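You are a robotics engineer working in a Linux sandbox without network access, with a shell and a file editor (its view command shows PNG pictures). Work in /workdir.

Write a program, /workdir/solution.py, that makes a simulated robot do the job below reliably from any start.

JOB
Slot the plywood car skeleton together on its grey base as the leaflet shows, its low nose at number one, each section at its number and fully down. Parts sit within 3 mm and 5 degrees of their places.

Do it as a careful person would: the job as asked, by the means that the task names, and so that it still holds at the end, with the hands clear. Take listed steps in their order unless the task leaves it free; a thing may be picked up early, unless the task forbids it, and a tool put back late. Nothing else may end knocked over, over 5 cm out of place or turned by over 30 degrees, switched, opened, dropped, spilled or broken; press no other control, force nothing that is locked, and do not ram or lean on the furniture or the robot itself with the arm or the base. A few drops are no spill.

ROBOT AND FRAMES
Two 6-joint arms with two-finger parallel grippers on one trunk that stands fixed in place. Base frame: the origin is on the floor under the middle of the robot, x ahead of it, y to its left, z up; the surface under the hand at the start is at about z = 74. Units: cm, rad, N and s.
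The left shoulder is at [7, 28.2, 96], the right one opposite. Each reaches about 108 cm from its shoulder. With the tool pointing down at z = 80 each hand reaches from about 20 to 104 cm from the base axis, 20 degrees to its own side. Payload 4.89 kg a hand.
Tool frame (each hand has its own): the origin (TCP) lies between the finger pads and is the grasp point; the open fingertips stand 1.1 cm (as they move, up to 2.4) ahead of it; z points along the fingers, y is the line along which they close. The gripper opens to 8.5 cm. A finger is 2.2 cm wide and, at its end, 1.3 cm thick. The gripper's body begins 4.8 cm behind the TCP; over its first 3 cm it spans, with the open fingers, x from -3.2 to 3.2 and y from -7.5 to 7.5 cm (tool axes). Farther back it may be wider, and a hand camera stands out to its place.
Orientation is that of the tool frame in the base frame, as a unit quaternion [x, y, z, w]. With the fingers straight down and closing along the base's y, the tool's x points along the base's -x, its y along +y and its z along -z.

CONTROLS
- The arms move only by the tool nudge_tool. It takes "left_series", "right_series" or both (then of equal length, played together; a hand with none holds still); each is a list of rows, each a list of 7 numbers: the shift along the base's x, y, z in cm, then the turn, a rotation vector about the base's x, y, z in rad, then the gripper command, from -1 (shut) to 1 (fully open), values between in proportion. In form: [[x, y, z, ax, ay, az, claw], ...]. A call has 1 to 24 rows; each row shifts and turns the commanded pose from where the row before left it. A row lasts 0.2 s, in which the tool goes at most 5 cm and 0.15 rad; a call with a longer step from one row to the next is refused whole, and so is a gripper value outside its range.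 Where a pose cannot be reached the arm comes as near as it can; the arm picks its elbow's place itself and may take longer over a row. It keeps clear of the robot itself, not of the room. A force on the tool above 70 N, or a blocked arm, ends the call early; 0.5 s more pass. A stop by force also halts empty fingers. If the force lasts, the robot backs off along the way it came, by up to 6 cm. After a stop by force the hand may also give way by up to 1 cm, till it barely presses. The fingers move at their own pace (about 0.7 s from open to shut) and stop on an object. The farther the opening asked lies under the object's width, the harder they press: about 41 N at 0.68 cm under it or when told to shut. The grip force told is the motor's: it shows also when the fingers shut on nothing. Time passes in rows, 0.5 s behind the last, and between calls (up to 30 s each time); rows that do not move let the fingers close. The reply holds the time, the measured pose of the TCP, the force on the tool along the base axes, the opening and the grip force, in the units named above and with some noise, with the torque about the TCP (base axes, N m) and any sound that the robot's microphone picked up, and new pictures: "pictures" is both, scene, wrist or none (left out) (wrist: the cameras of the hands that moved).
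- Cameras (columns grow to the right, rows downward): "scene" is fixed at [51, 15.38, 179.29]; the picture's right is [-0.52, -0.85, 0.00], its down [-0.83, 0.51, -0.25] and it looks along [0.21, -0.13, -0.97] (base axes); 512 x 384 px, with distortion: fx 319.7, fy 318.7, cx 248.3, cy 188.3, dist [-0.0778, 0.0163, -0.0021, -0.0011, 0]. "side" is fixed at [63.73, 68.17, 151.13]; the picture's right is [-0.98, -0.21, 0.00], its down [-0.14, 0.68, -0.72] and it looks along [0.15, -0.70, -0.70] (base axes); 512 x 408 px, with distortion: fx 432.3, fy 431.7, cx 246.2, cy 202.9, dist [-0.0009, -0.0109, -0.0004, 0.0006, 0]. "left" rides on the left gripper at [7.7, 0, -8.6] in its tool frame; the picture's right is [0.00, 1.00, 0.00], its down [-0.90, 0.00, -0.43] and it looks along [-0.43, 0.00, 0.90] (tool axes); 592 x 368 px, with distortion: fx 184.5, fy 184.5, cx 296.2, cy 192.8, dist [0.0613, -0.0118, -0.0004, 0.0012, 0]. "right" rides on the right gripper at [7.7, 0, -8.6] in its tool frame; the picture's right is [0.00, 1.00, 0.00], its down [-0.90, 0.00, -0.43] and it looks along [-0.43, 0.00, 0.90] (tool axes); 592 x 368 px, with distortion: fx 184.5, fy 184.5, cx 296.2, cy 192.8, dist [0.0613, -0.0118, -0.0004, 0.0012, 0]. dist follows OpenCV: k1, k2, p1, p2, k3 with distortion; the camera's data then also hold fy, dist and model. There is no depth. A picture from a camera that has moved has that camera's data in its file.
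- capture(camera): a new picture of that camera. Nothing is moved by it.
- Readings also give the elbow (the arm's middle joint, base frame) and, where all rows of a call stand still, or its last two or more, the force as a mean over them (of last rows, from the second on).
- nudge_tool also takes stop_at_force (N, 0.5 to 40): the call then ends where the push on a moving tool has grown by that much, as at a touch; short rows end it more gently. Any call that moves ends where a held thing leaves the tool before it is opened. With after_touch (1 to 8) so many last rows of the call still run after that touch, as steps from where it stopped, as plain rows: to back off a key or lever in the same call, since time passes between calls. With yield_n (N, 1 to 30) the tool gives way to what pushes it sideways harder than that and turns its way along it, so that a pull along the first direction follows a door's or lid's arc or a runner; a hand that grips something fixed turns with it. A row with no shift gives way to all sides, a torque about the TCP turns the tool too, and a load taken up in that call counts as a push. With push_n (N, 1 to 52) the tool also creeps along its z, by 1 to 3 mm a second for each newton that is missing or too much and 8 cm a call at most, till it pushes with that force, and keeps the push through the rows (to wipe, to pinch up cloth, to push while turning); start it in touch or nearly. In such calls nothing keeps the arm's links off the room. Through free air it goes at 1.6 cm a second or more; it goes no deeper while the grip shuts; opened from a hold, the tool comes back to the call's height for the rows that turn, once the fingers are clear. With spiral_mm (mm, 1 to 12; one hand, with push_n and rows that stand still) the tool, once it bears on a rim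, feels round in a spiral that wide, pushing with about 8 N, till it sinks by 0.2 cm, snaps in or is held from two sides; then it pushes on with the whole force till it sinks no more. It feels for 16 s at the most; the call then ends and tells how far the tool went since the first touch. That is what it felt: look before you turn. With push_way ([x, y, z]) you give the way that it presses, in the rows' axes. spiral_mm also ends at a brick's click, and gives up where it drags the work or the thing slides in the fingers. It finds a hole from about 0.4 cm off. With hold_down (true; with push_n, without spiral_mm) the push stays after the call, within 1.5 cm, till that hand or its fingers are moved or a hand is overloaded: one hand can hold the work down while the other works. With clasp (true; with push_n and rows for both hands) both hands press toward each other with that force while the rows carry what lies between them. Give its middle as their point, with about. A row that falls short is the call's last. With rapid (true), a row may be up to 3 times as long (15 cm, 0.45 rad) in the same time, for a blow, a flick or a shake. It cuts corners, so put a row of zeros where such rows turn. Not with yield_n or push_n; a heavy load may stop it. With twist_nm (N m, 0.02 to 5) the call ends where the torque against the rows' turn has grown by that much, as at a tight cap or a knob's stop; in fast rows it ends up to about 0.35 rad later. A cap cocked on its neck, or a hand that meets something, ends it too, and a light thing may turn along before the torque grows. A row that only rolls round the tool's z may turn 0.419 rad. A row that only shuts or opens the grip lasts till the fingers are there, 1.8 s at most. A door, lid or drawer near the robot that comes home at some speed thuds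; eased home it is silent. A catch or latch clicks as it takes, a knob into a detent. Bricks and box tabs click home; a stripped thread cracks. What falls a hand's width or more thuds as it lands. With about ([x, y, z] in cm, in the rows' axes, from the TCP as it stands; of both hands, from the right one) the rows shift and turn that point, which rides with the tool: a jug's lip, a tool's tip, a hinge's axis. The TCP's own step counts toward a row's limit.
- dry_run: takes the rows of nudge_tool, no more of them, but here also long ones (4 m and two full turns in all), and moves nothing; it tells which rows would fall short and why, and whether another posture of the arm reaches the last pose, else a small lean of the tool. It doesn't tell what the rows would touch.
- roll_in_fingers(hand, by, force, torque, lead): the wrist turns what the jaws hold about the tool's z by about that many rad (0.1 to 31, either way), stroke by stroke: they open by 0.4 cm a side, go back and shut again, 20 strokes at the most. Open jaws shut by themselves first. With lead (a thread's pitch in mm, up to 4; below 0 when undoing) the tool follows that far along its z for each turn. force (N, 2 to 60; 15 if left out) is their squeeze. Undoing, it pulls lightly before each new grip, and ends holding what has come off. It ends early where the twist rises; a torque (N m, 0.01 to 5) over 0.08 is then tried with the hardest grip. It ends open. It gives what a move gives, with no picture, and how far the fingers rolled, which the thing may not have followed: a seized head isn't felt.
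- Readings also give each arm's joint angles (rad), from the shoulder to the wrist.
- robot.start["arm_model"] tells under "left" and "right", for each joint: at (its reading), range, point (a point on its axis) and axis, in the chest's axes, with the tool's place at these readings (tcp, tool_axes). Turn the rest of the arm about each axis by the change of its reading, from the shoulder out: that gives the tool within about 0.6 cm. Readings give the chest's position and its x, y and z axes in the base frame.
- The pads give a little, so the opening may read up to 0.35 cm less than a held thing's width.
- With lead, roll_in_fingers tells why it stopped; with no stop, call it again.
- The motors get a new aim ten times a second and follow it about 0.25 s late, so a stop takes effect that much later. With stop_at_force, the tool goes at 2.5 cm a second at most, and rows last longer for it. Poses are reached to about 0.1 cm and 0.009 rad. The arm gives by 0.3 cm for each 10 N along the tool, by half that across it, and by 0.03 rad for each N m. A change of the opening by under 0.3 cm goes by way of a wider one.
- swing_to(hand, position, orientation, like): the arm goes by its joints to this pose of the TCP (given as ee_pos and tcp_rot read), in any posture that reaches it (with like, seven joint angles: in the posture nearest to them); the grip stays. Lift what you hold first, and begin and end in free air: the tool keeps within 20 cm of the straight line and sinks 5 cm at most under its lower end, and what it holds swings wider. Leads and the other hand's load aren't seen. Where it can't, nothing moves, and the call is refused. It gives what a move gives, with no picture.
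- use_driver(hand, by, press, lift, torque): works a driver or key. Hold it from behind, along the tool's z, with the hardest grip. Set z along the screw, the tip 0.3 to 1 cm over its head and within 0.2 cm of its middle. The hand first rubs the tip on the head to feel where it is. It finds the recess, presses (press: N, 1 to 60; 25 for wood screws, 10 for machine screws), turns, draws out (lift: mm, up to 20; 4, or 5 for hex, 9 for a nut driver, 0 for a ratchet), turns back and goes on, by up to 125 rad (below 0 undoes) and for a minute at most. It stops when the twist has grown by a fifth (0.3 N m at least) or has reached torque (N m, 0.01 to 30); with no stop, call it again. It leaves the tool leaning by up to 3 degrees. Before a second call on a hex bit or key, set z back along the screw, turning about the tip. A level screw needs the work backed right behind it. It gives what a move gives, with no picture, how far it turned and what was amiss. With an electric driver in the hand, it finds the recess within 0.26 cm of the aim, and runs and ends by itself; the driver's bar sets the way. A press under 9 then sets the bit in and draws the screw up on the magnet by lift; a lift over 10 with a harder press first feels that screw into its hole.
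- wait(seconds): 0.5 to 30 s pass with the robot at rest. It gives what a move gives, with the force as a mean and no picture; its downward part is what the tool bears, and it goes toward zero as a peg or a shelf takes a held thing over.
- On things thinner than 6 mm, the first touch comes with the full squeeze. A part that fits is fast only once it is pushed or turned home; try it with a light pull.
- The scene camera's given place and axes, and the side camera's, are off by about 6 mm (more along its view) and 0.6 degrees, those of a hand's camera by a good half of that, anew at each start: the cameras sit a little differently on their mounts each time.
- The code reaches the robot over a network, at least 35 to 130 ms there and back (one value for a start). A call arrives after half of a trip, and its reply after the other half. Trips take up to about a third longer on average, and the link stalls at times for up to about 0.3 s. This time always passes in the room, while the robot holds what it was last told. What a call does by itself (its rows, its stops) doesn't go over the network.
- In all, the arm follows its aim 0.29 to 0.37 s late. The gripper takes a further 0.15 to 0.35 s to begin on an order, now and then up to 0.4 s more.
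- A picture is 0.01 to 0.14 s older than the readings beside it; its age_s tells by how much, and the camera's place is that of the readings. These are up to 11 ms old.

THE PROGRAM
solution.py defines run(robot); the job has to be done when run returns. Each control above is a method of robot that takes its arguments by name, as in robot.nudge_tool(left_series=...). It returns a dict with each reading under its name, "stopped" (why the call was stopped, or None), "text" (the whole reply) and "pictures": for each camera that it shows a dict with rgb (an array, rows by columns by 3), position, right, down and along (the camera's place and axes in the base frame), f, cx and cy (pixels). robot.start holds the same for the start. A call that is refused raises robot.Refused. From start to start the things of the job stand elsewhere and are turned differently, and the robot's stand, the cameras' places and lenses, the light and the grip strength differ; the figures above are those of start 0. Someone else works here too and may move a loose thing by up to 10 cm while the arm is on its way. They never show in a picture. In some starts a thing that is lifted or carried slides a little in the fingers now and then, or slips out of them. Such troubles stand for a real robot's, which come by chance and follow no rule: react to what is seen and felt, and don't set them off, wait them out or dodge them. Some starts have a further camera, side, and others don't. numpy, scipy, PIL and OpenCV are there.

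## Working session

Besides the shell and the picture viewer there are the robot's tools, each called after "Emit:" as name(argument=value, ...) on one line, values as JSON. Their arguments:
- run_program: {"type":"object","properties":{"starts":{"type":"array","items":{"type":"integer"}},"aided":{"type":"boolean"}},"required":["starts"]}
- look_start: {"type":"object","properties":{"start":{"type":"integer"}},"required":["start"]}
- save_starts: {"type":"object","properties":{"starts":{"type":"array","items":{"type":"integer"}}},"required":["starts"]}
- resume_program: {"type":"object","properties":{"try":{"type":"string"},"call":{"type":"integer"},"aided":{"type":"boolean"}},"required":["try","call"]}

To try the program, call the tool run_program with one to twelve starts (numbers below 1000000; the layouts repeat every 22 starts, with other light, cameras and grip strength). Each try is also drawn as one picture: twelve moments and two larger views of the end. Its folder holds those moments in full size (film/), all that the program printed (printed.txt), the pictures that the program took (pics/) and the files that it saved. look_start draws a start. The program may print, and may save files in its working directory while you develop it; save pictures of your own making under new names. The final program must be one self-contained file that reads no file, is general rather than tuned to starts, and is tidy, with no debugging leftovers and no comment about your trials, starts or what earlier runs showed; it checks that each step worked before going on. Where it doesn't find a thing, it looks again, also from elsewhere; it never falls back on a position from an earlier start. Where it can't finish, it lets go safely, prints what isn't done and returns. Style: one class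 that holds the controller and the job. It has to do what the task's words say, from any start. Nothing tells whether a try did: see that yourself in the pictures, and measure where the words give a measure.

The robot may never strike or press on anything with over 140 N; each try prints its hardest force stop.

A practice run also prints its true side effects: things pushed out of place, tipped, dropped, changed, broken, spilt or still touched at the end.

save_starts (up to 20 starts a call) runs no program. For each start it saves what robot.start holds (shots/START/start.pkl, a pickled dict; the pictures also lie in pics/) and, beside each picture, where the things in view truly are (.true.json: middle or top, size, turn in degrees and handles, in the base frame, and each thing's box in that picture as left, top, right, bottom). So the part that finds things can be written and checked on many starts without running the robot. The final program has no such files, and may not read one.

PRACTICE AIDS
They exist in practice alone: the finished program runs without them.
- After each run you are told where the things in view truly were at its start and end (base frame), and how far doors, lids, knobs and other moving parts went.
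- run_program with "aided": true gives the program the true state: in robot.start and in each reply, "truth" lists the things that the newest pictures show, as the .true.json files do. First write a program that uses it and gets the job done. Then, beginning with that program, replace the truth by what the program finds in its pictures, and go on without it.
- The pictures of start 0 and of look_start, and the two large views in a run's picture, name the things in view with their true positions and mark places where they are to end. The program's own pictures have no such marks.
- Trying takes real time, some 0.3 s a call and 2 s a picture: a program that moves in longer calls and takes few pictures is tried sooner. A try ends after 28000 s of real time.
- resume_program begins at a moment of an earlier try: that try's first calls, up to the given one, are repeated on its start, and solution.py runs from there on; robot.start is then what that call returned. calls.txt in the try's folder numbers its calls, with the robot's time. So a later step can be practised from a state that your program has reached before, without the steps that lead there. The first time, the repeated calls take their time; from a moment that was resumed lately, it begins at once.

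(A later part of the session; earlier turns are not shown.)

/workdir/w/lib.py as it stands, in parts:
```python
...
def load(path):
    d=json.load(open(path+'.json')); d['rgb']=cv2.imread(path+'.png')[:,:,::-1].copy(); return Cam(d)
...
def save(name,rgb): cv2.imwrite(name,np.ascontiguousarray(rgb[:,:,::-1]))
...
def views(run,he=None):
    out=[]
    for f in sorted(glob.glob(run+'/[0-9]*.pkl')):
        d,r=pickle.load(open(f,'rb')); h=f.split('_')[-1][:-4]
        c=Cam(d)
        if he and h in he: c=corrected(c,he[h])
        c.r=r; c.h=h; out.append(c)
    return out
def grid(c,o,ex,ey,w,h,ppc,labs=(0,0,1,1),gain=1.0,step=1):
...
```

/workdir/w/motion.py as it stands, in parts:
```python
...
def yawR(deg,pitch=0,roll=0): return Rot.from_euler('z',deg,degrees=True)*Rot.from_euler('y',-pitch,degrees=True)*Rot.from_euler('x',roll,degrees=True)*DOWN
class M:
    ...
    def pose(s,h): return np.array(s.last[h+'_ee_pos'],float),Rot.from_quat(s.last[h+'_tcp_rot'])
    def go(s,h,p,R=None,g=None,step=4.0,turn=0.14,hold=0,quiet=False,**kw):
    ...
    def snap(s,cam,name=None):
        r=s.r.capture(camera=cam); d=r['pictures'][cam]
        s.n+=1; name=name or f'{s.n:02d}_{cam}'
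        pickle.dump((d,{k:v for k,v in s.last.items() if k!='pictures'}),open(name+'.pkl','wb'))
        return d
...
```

View /workdir/w/a.png

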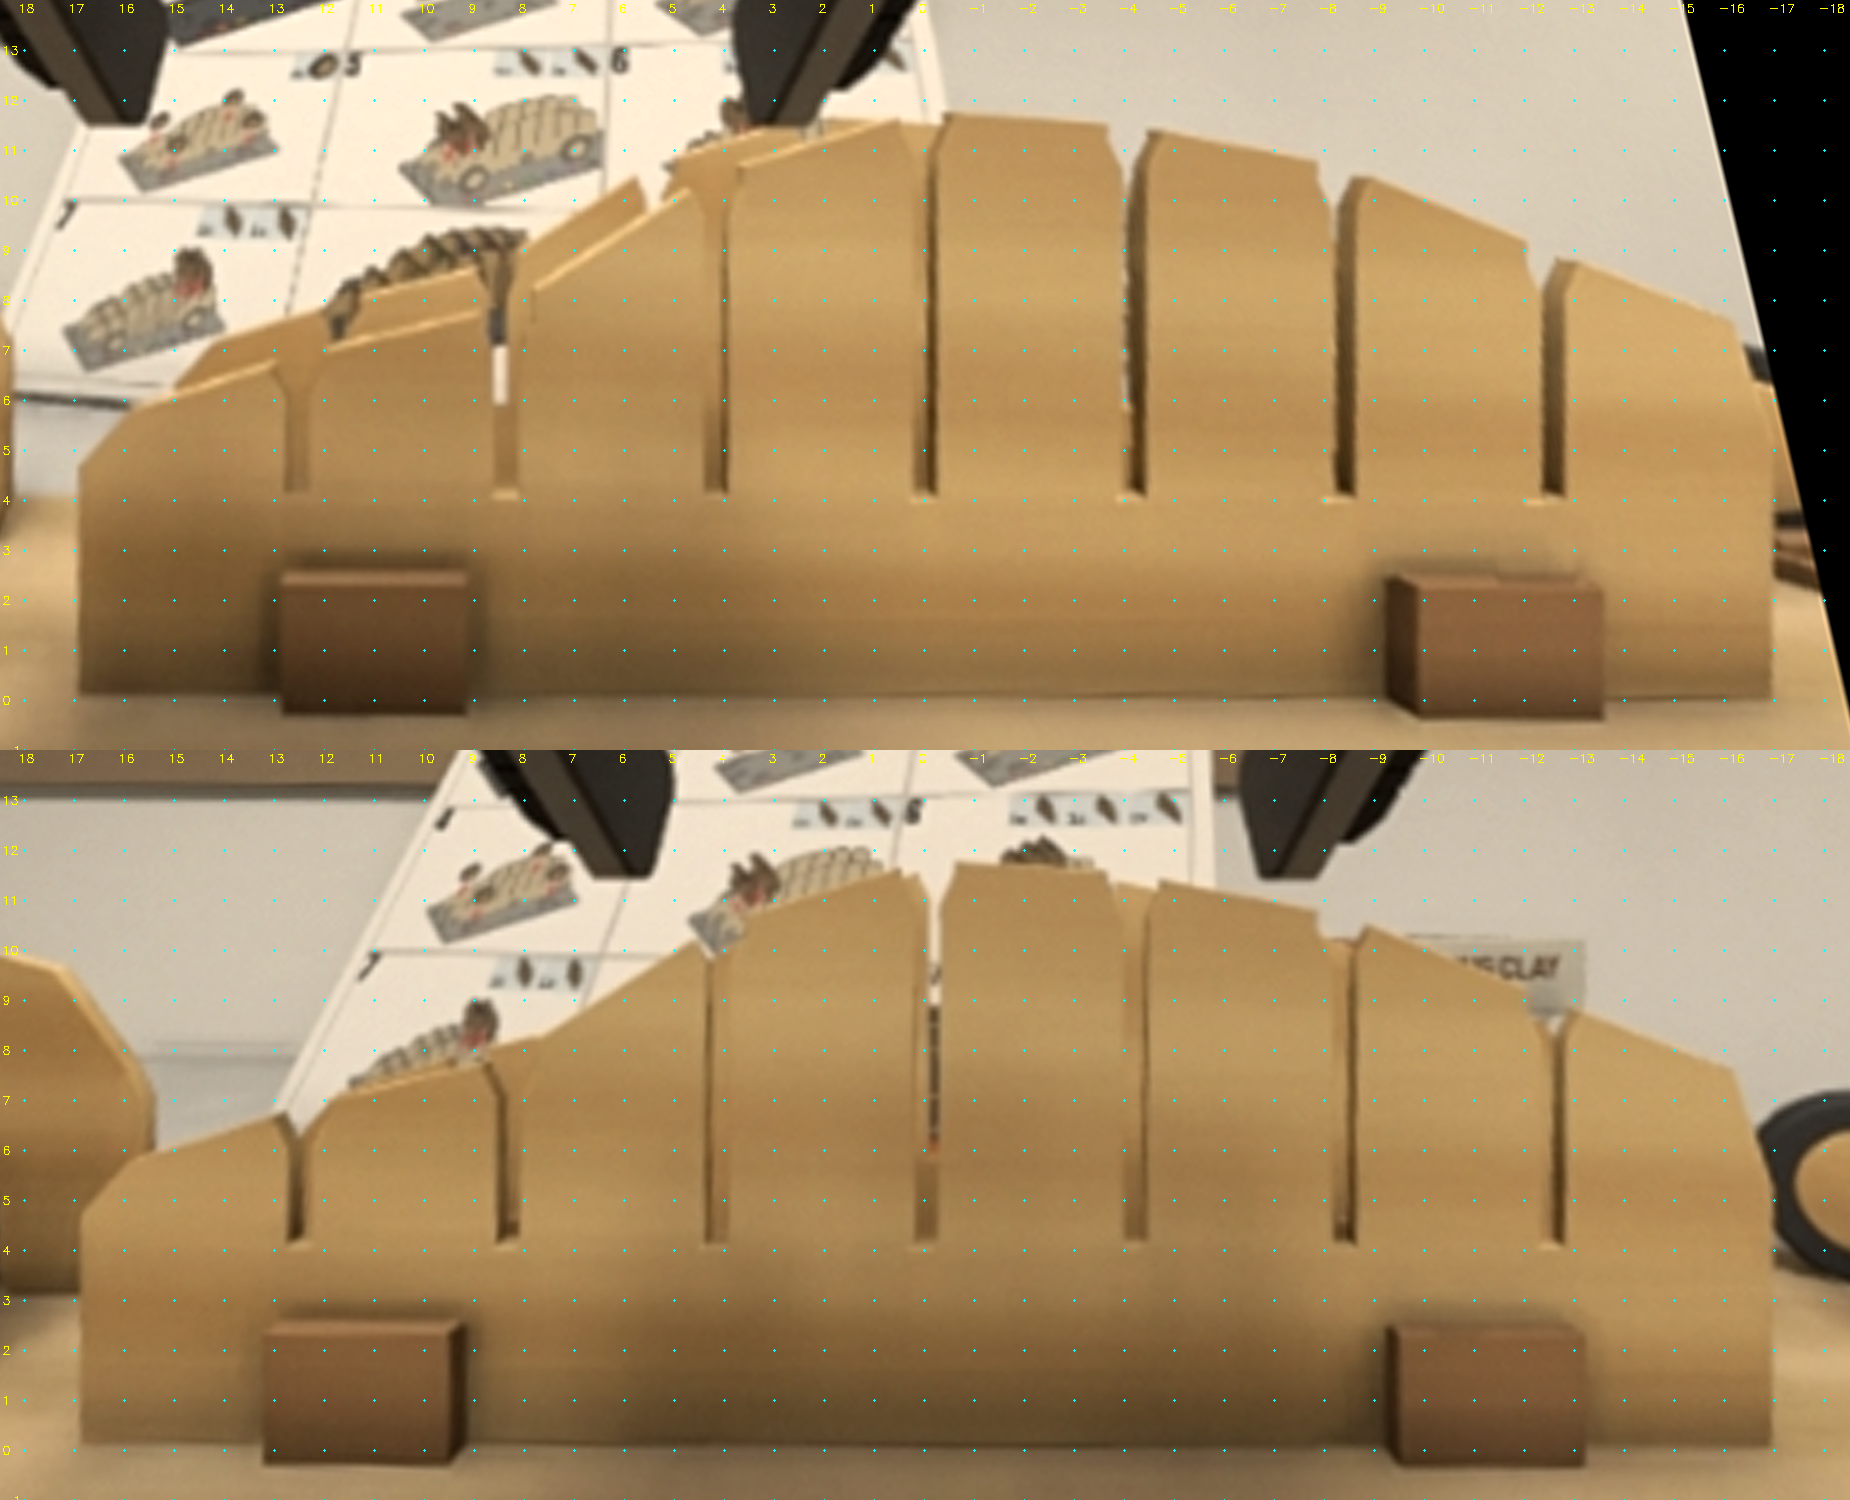

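View /workdir/w/b.png

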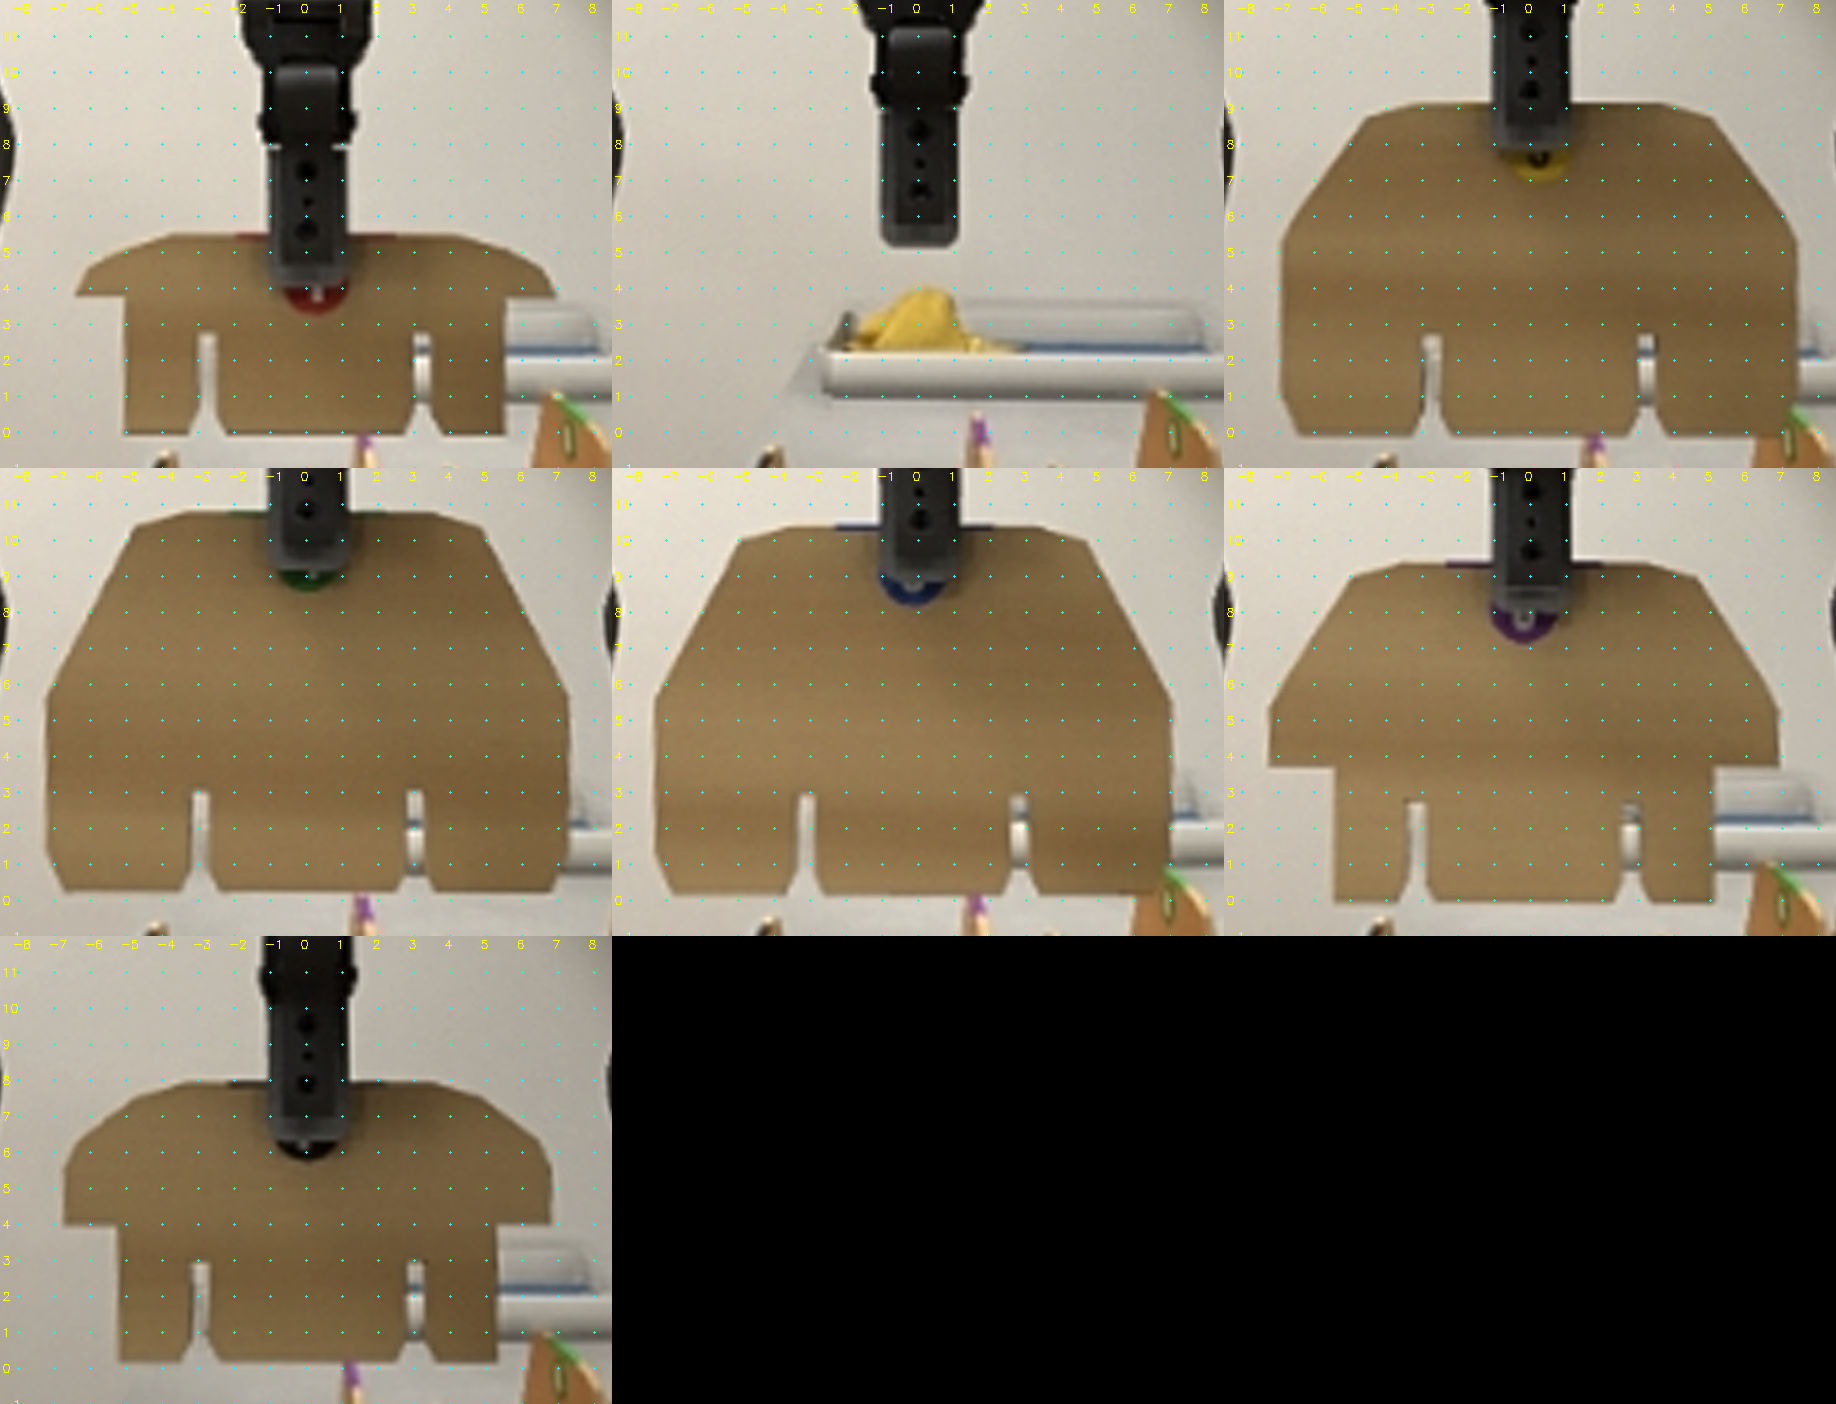

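View /workdir/w/c.png

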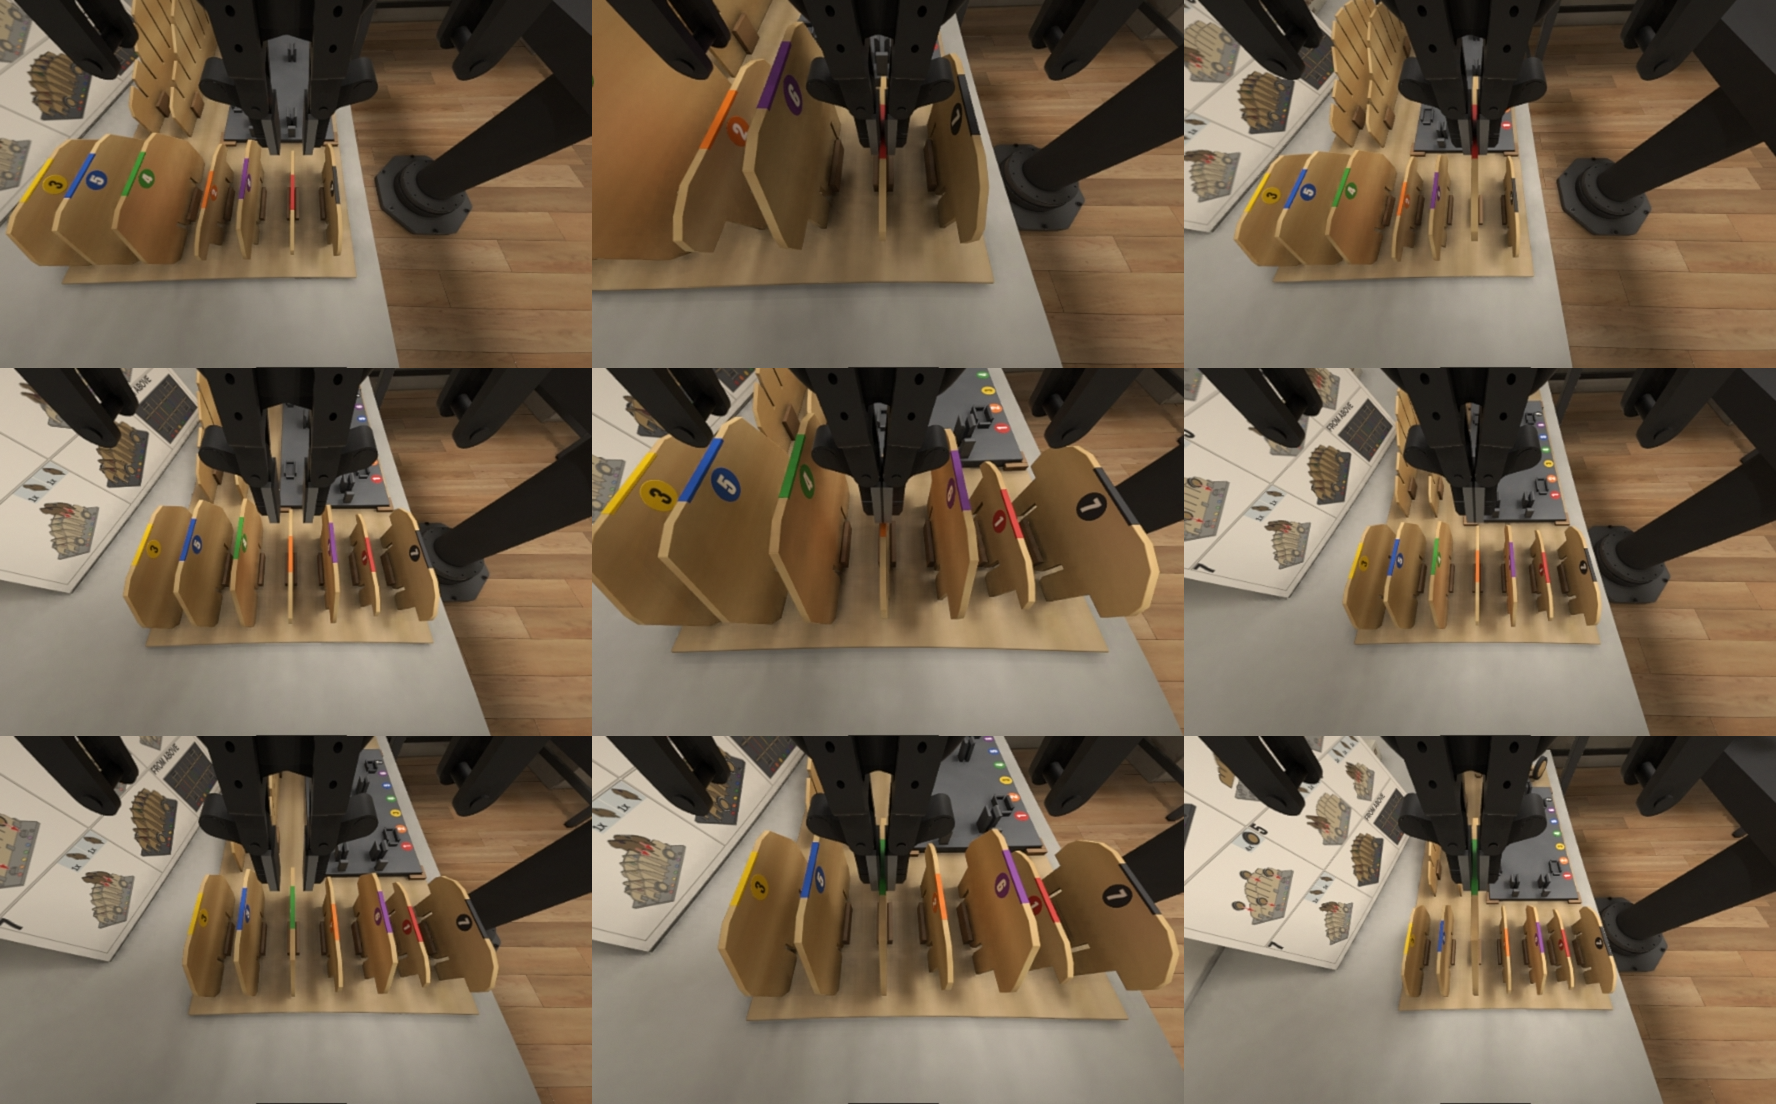

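```bash
cd /workdir; sed -i "s/print('STOPPED',s.last\['stopped'\],\[l for l in s.last\['text'\].split('\\\\n') if not l.startswith(('left_','right_','chest','time'))\])/(quiet or print('STOPPED',str(s.last['stopped'])[:90],[l[:150] for l in s.last['text'].split('\\\\n') if 'reach' in l]))/" w/motion.py; grep -n STOPPED w/motion.py; cat w/motion.py > solution.py; cat >> solution.py <<'E'
def run(robot):
    m=M(robot)
    G=lambda w: w/8.5*2-1
    m.go('right',[62,-15,100],yawR(90,65))
    m.go('right',[68,-2,100],yawR(90,65))
    h='left'
    Y=yawR(-90)
    m.go(h,[68,14,98],Y)
    for w in (8.5,6.4,5.4,2.5,1.4,0.4):
        m.go(h,[68,14,98],Y,G(w),hold=5); m.snap('right')
    m.go(h,[68,14,98],yawR(0),G(5.4),hold=5); m.snap('right')
    m.go('right',[62,-35,105],yawR(0))
    m.go(h,[80,-1.6,95],Y)
    for w,ds in ((0.4,(1.3,1.8,2.2,2.6,3.0,3.5,4.0,4.4,4.9,5.5,6.2)),(1.6,(2,2.6,3.2,3.8,4.4,4.9,5.5,6.2)),(6.4,(4.2,4.8,5.4,6,6.6,7.2))):
        for d in ds:
            m.go(h,[87.1-0.2-d,-1.6,90],Y,G(w),hold=2,quiet=True)
            r=m.go(h,[87.1-0.2-d,-1.6,79],Y,step=1,stop_at_force=3,quiet=True)
            p=m.pose(h)[0]
            print('y env: opening',r['left_opening'],'offset',round(86.9-p[0],2),'tool z',round(p[2]-86.55,2),bool(r['stopped']))
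            m.go(h,[p[0],p[1],90],Y,quiet=True)
    m.go(h,[80,-1.6,95],yawR(0),G(5.4))
    for d in (1.0,1.4,1.8,2.2,2.6,3.0,3.4,3.8,4.3):
        m.go(h,[86.9-d,-1.6,90],yawR(0),hold=2,quiet=True)
        r=m.go(h,[86.9-d,-1.6,78],step=1,stop_at_force=3,quiet=True)
        p=m.pose(h)[0]
        print('x env: opening',r['left_opening'],'offset',round(86.9-p[0],2),'tool z',round(p[2]-86.55,2),bool(r['stopped']))
        m.go(h,[p[0],p[1],90],quiet=True)
E
```

```text
22:                (quiet or print('STOPPED',str(s.last['stopped'])[:90],[l[:150] for l in s.last['text'].split('\n') if 'reach' in l])); s.cmd[h]=s.pose(h); break
```

Emit:
run_program(starts=[0])

```text
start 0: the program ran to its end; ended at 265 s after 122 calls; force stops 0; side effects: none; picture: runs/006_start0/film.png
truly, at the start (base frame, cm): wooden wheel disc middle [65.5, -23.4, 77.5], turned -131.0 degrees; wooden wheel disc middle [75.5, -35.8, 74.7], turned 178.0 degrees; wooden wheel disc middle [93.9, -26.0, 77.5], turned 57.0 degrees; wooden wheel disc middle [91.1, -35.2, 76.7], turned 86.0 degrees; plywood side profile middle [87.1, 0.5, 80.7], turned -90.0 degrees; plywood side profile middle [92.6, 0.5, 80.7], turned -90.0 degrees; plywood section middle [69.7, 29.5, 77.6], turned -90.0 degrees; plywood section middle [79.1, 29.5, 78.1], turned -90.0 degrees; plywood section middle [93.2, 29.5, 79.4], turned -90.0 degrees; plywood section middle [83.8, 29.5, 80.1], turned -90.0 degrees; plywood section middle [88.5, 29.5, 79.9], turned -90.0 degrees; plywood section middle [74.4, 29.5, 79.5], turned -90.0 degrees; plywood section middle [65.0, 29.5, 78.7], turned -90.0 degrees; grey skeleton base middle [72.0, 0.5, 76.7], turned -90.0 degrees; skeleton project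 board middle [79.1, 4.0, 75.7], turned -90.0 degrees
truly, at the end (base frame, cm): wooden wheel disc middle [65.5, -23.4, 77.5], turned -131.0 degrees; wooden wheel disc middle [75.5, -35.8, 74.7], turned 178.0 degrees; wooden wheel disc middle [93.9, -26.0, 77.5], turned 57.0 degrees; wooden wheel disc middle [91.1, -35.2, 76.7], turned 86.0 degrees; plywood side profile middle [87.1, 0.5, 80.7], turned -90.0 degrees; plywood side profile middle [92.6, 0.5, 80.7], turned -90.0 degrees; plywood section middle [69.7, 29.5, 77.6], turned -90.0 degrees; plywood section middle [79.1, 29.5, 78.1], turned -90.0 degrees; plywood section middle [93.2, 29.5, 79.4], turned -90.0 degrees; plywood section middle [83.8, 29.5, 80.1], turned -90.0 degrees; plywood section middle [88.5, 29.5, 79.9], turned -90.0 degrees; plywood section middle [74.4, 29.5, 79.5], turned -90.0 degrees; plywood section middle [65.0, 29.5, 78.7], turned -90.0 degrees; skeleton project board middle [79.1, 4.0, 75.7], turned -90.0 degrees; grey skeleton base middle [72.0, 0.5, 76.7], turned -90.0 degrees; car skeleton leaflet middle [112.7, 9.3, 87.3], turned -103.0 degrees
. 98.] e [-0.09 -0.06 -0.02] [ 0 -3  0] F [0.6, 0.0, 0.3] op 8.54
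l 12.9 [68. 14. 98.] e [-0.09 -0.06 -0.02] [ 0 -3 -3] F [0.0, 0.4, 0.0] op 6.43
l 15.3 [68. 14. 98.] e [-0.09 -0.06 -0.02] [ 0 -3 -3] F [-0.3, 0.3, 0.1] op 5.43
l 17.7 [68. 14. 98.] e [-0.09 -0.06 -0.02] [ 0 -3  0] F [0.4, 0.2, -0.1] op 2.52
l 19.9 [68. 14. 98.] e [-0.09 -0.06 -0.02] [ 0 -3  0] F [0.7, -0.4, -0.3] op 1.46
l 22.3 [68. 14. 98.] e [-0.09 -0.06 -0.02] [ 0 -3  0] F [0.4, -0.3, -0.3] op 0.45
l 26.5 [68. 14. 98.] e [-0.04 -0.01  0.05] [ 0 -2 -2] F [0.4, 0.7, -0.5] op 5.38
r 30.1 [ 62. -35. 105.] e [ 0.15  0.09 -0.06] [4 0 0] F [0.2, 0.3, -0.2] op 8.53
l 33.3 [80.  -1.6 95. ] e [ 0.    0.03 -0.07] [0 0 1] F [0.0, -0.4, 0.8] op 5.38
y env: opening 0.28 offset 1.44 tool z -0.61 True
y env: opening 0.31 offset 1.61 tool z -1.75 True
y env: opening 0.31 offset 2.21 tool z -1.91 True
y env: opening 0.31 offset 2.61 tool z -0.43 True
y env: opening 0.31 offset 3.11 tool z -0.35 True
y env: opening 0.31 offset 3.37 tool z -0.46 True
y env: opening 0.31 offset 4.09 tool z -7.57 False
y env: opening 0.31 offset 4.44 tool z -7.6 False
y env: opening 0.31 offset 4.99 tool z -7.57 False
y env: opening 0.31 offset 5.54 tool z -7.53 False
y env: opening 0.31 offset 6.24 tool z -7.53 False
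y env: opening 1.63 offset 2.12 tool z -1.71 True
y env: opening 1.63 offset 2.51 tool z -1.81 True
y env: opening 1.63 offset 3.24 tool z -0.77 True
y env: opening 1.63 offset 3.64 tool z -0.63 True
y env: opening 1.63 offset 4.53 tool z -7.47 False
y env: opening 1.63 offset 5.01 tool z -7.48 False
y env: opening 1.63 offset 5.71 tool z -7.5 False
y env: opening 1.63 offset 6.28 tool z -7.43 False
y env: opening 6.39 offset 4.27 tool z 0.06 True
y env: opening 6.45 offset 4.88 tool z -2.4 True
y env: opening 6.44 offset 5.35 tool z -2.58 True
y env: opening 6.45 offset 6.05 tool z -2.4 True
y env: opening 6.44 offset 6.55 tool z -2.41 True
y env: opening 6.44 offset 7.1 tool z -6.2 True
l 197.0 [80.  -1.6 95. ] e [-0.14  0.09  0.05] [ 0 -2  2] F [0.5, -0.3, 0.0] op 5.41
x env: opening 5.45 offset 1.19 tool z -2.21 True
x env: opening 5.41 offset 1.42 tool z -2.16 True
x env: opening 5.44 offset 1.6 tool z -2.24 True
x env: opening 5.41 offset 2.28 tool z -7.72 True
x env: opening 5.41 offset 2.61 tool z -7.75 True
x env: opening 5.41 offset 3.03 tool z -7.75 True
x env: opening 5.41 offset 3.33 tool z -8.3 True
x env: opening 5.41 offset 3.91 tool z -8.35 True
x env: opening 5.41 offset 4.19 tool z -8.35 True
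```

```bash
cd /workdir; python3 - <<'E'
import sys; sys.path.insert(0,'/workdir/w')
from lib import *
he=pickle.load(open('/workdir/w/he0.pkl','rb'))
V=views('/workdir/runs/006_start0',he)
ims=[]
for k in (0,1,3,4,5,6):
    c=V[k]; p=np.array(c.r['left_ee_pos']); R=Rot.from_quat(c.r['left_tcp_rot'])
    if k<6: ims.append(grid(c,p+R.apply([-1.1,-8.5,-9]),R.apply([0,1,0]),R.apply([0,0,1]),17,12.5,36,(-8.5,-9,1,1),2.5))
    else: ims.append(grid(c,p+R.apply([-6.5,-3,-9]),R.apply([1,0,0]),R.apply([0,0,1]),17,12.5,36,(-6.5,-9,1,1),2.5))
save('/workdir/w/b.png',np.vstack([np.hstack(ims[r*3:r*3+3]) for r in range(2)]))
E
```

```text
(no output)
```

View /workdir/w/b.png

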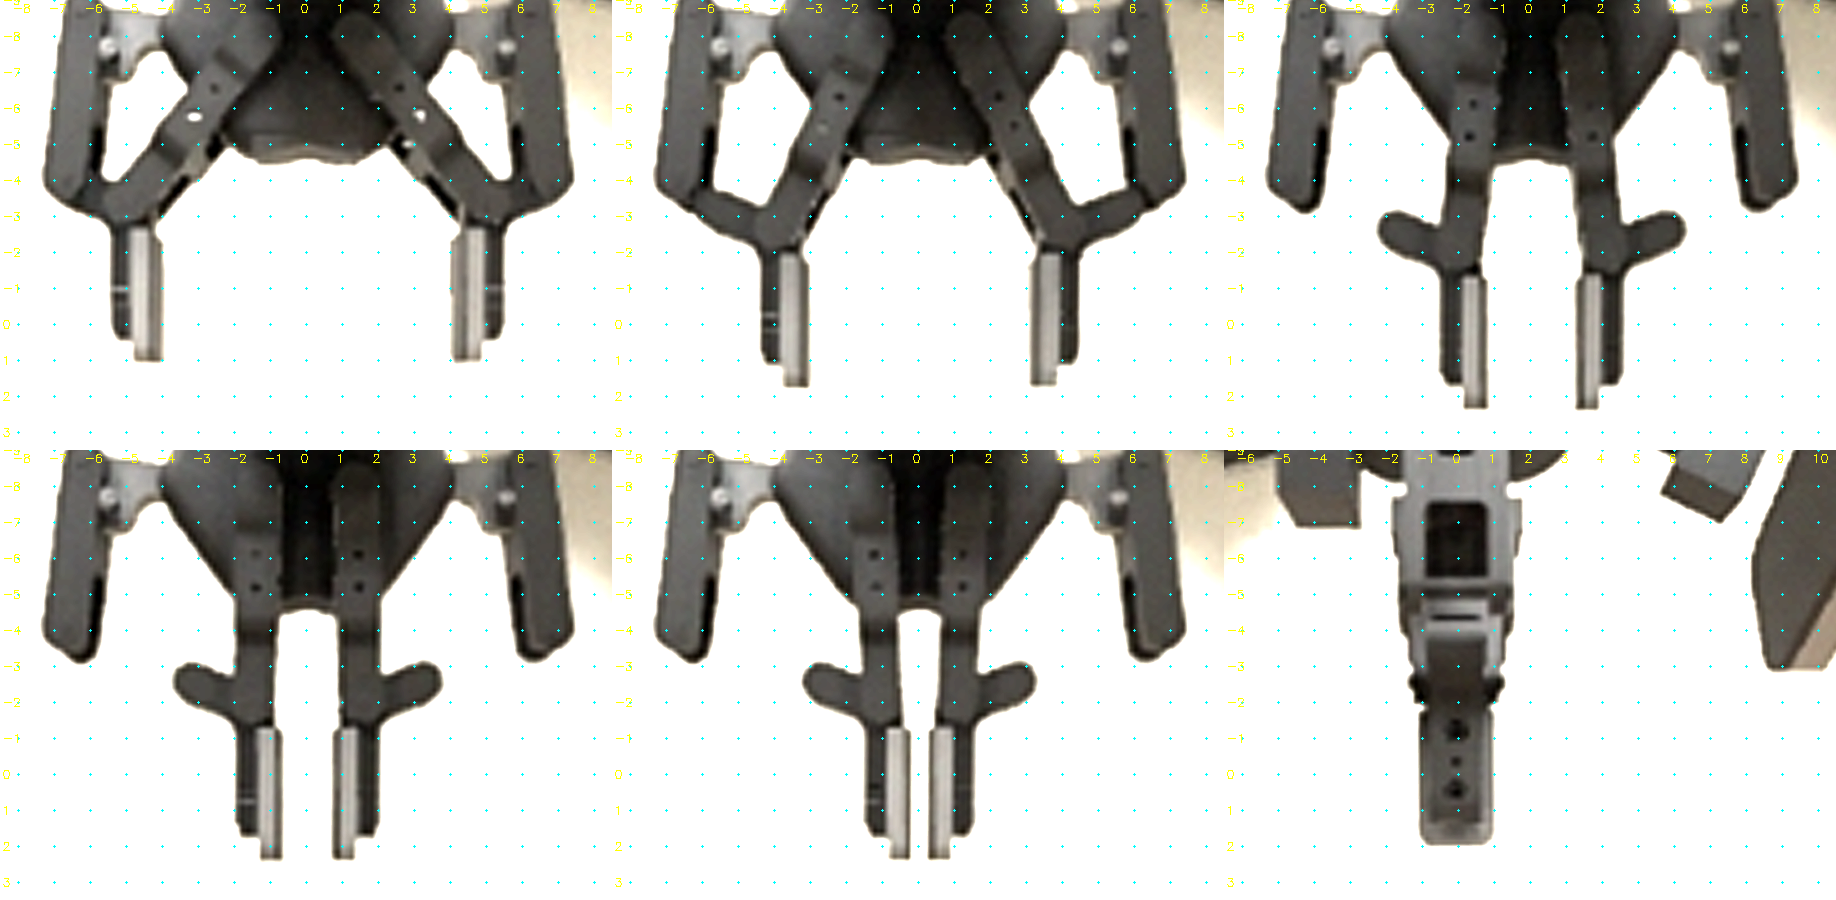

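```bash
cd /workdir
cat > w/kin.py <<'E'
import sys; sys.path.insert(0,'/workdir/w')
from lib import *
from motion import yawR
d=pickle.load(open('/workdir/shots/0/start.pkl','rb'))
def arm(h):
    m=d['arm_model'][h]; P=np.array(m['point']); A=np.array(m['axis'])
    n=A[1]; flat=lambda v: v-(v@n)*n
    d5=(P[6]-P[5])@A[5]; W=P[5]+d5*A[5]
    T=np.array(m['tool_axes'])
    a=np.sign(d5)*A[5]
    return dict(S=P[0]+np.array(d['chest position']),c=(W-P[0])@n,L=np.linalg.norm(flat(P[3]-P[1]))+np.linalg.norm(flat(P[4]-P[3])),d5=abs(d5),d6=np.linalg.norm(W-m['tcp']),sg=np.sign(np.cross(n,T[2])@a))
ARM={h:arm(h) for h in('left','right')}
def slack(h,p,R):
    k=ARM[h]; z=R.apply([0,0,1]); W=np.array(p)-k['d6']*z-k['S']
    az=np.arctan2(W[1],W[0])-np.arcsin(k['c']/np.hypot(*W[:2])); n=np.array([-np.sin(az),np.cos(az),0])
    a=k['sg']*np.cross(n,z); s=np.linalg.norm(a); a/=s
    x=R.apply([1,0,0]); roll=np.arctan2(np.cross(-a,x)@z,-a@x)
    return k['L']-np.linalg.norm(W-k['c']*n-k['d5']*a),s,roll
if __name__=='__main__':
    print(ARM)
    for f in sorted(glob.glob('/workdir/runs/004_start0/*.pkl'))[:26:2]+sorted(glob.glob('/workdir/runs/003_start0/0[1-6]*.pkl'))[:0]:
        _,r=pickle.load(open(f,'rb')); h=f.split('_')[-1][:-4]
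        q=r[h+'_joint angles']; L=np.sqrt(42.5**2+39.2**2+2*42.5*39.2*np.cos(q[3]))
        print(h,np.round(slack(h,r[h+'_ee_pos'],Rot.from_quat(r[h+'_tcp_rot'])),3),round(81.7-L,2),round(np.sin(q[5]),3),q[6],q[4])
    print('far profile, right hand; rows: grip y, cols lean')
    for X,Y in((92.6,0.5),(97.6,-4.5)):
      for gy,top in((-2.1,11.7),(-6.3,11.1),(-10.5,9.9),(-14.5,8.2)):
        print(X,gy,[round(slack('right',np.array([X,Y+gy,74.8+top-1.5+3.2])-2.4*yawR(90,l).apply([0,0,1]),yawR(90,l))[0],1) for l in range(0,70,10)])
    for X,Y in((93.2,19.5),(98.2,24.5)):
      for lift in (0,2,11.4):
        print('sec3',X,lift,[round(slack('left',np.array([X,Y,84.1-1.5+lift])-2.4*yawR(-90,l).apply([0,0,1]),yawR(-90,l))[0],1) for l in range(0,70,10)])
E
python3 w/kin.py
```

```text
{'left': {'S': array([ 6.  , 42.  , 95.99]), 'c': np.float64(-13.397580000000001), 'L': np.float64(81.70032380176781), 'd5': np.float64(9.997914999999999), 'd6': np.float64(24.200002447778), 'sg': np.float64(-1.0)}, 'right': {'S': array([  6.  , -42.  ,  95.99]), 'c': np.float64(13.398485), 'L': np.float64(81.69564205978702), 'd5': np.float64(9.999813), 'd6': np.float64(24.20800692143325), 'sg': np.float64(-1.0)}}
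left [18.049  1.    -0.282] 18.09 1.0 0.281 2.066
left [10.4    1.    -0.378] 10.4 1.0 0.377 1.799
left [14.666  1.    -1.416] 14.61 1.0 1.415 1.937
left [23.468  1.    -1.87 ] 23.49 1.0 1.869 2.171
left [25.028  0.99   0.398] 25.05 0.99 -0.398 2.485
left [13.898  1.     1.048] 13.9 1.0 -1.047 2.004
left [ 0.016  0.994 -0.192] 0.02 0.994 0.194 1.105
right [17.593  1.     0.296] 17.6 1.0 0.297 2.061
right [25.715  0.971  0.449] 25.73 0.971 0.449 2.663
right [14.491  1.    -1.165] 14.5 1.0 -1.166 1.967
right [25.205  0.99  -0.402] 25.2 0.99 -0.401 2.489
right [13.872  1.     1.994] 13.86 1.0 1.993 1.962
right [0.722 0.876 2.231] 0.68 0.877 2.232 1.061
far profile, right hand; rows: grip y, cols lean
92.6 -2.1 [np.float64(-5.0), np.float64(-3.0), np.float64(-1.1), np.float64(0.6), np.float64(2.1), np.float64(3.3), np.float64(4.2)]
92.6 -6.3 [np.float64(-3.2), np.float64(-1.4), np.float64(0.3), np.float64(1.9), np.float64(3.2), np.float64(4.2), np.float64(5.0)]
92.6 -10.5 [np.float64(-1.4), np.float64(0.2), np.float64(1.7), np.float64(3.0), np.float64(4.1), np.float64(5.0), np.float64(5.5)]
92.6 -14.5 [np.float64(0.2), np.float64(1.6), np.float64(2.9), np.float64(4.0), np.float64(4.9), np.float64(5.5), np.float64(5.8)]
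97.6 -2.1 [np.float64(-7.6), np.float64(-5.9), np.float64(-4.3), np.float64(-2.9), np.float64(-1.6), np.float64(-0.7), np.float64(0.0)]
97.6 -6.3 [np.float64(-6.1), np.float64(-4.5), np.float64(-3.2), np.float64(-1.9), np.float64(-0.9), np.float64(-0.1), np.float64(0.5)]
97.6 -10.5 [np.float64(-4.6), np.float64(-3.3), np.float64(-2.1), np.float64(-1.0), np.float64(-0.2), np.float64(0.4), np.float64(0.7)]
97.6 -14.5 [np.float64(-3.2), np.float64(-2.1), np.float64(-1.1), np.float64(-0.3), np.float64(0.3), np.float64(0.6), np.float64(0.6)]
sec3 93.2 0 [np.float64(1.5), np.float64(2.7), np.float64(3.6), np.float64(4.4), np.float64(4.9), np.float64(5.2), np.float64(5.1)]
sec3 93.2 2 [np.float64(1.2), np.float64(2.3), np.float64(3.3), np.float64(4.1), np.float64(4.7), np.float64(5.0), np.float64(5.0)]
sec3 93.2 11.4 [np.float64(-1.1), np.float64(0.1), np.float64(1.1), np.float64(2.1), np.float64(3.0), np.float64(3.6), np.float64(3.9)]
sec3 98.2 0 [np.float64(-2.2), np.float64(-1.4), np.float64(-0.8), np.float64(-0.3), np.float64(-0.0), np.float64(0.0), np.float64(-0.3)]
sec3 98.2 2 [np.float64(-2.6), np.float64(-1.8), np.float64(-1.1), np.float64(-0.5), np.float64(-0.2), np.float64(-0.2), np.float64(-0.4)]
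sec3 98.2 11.4 [np.float64(-4.8), np.float64(-3.9), np.float64(-3.1), np.float64(-2.5), np.float64(-1.9), np.float64(-1.6), np.float64(-1.6)]
```

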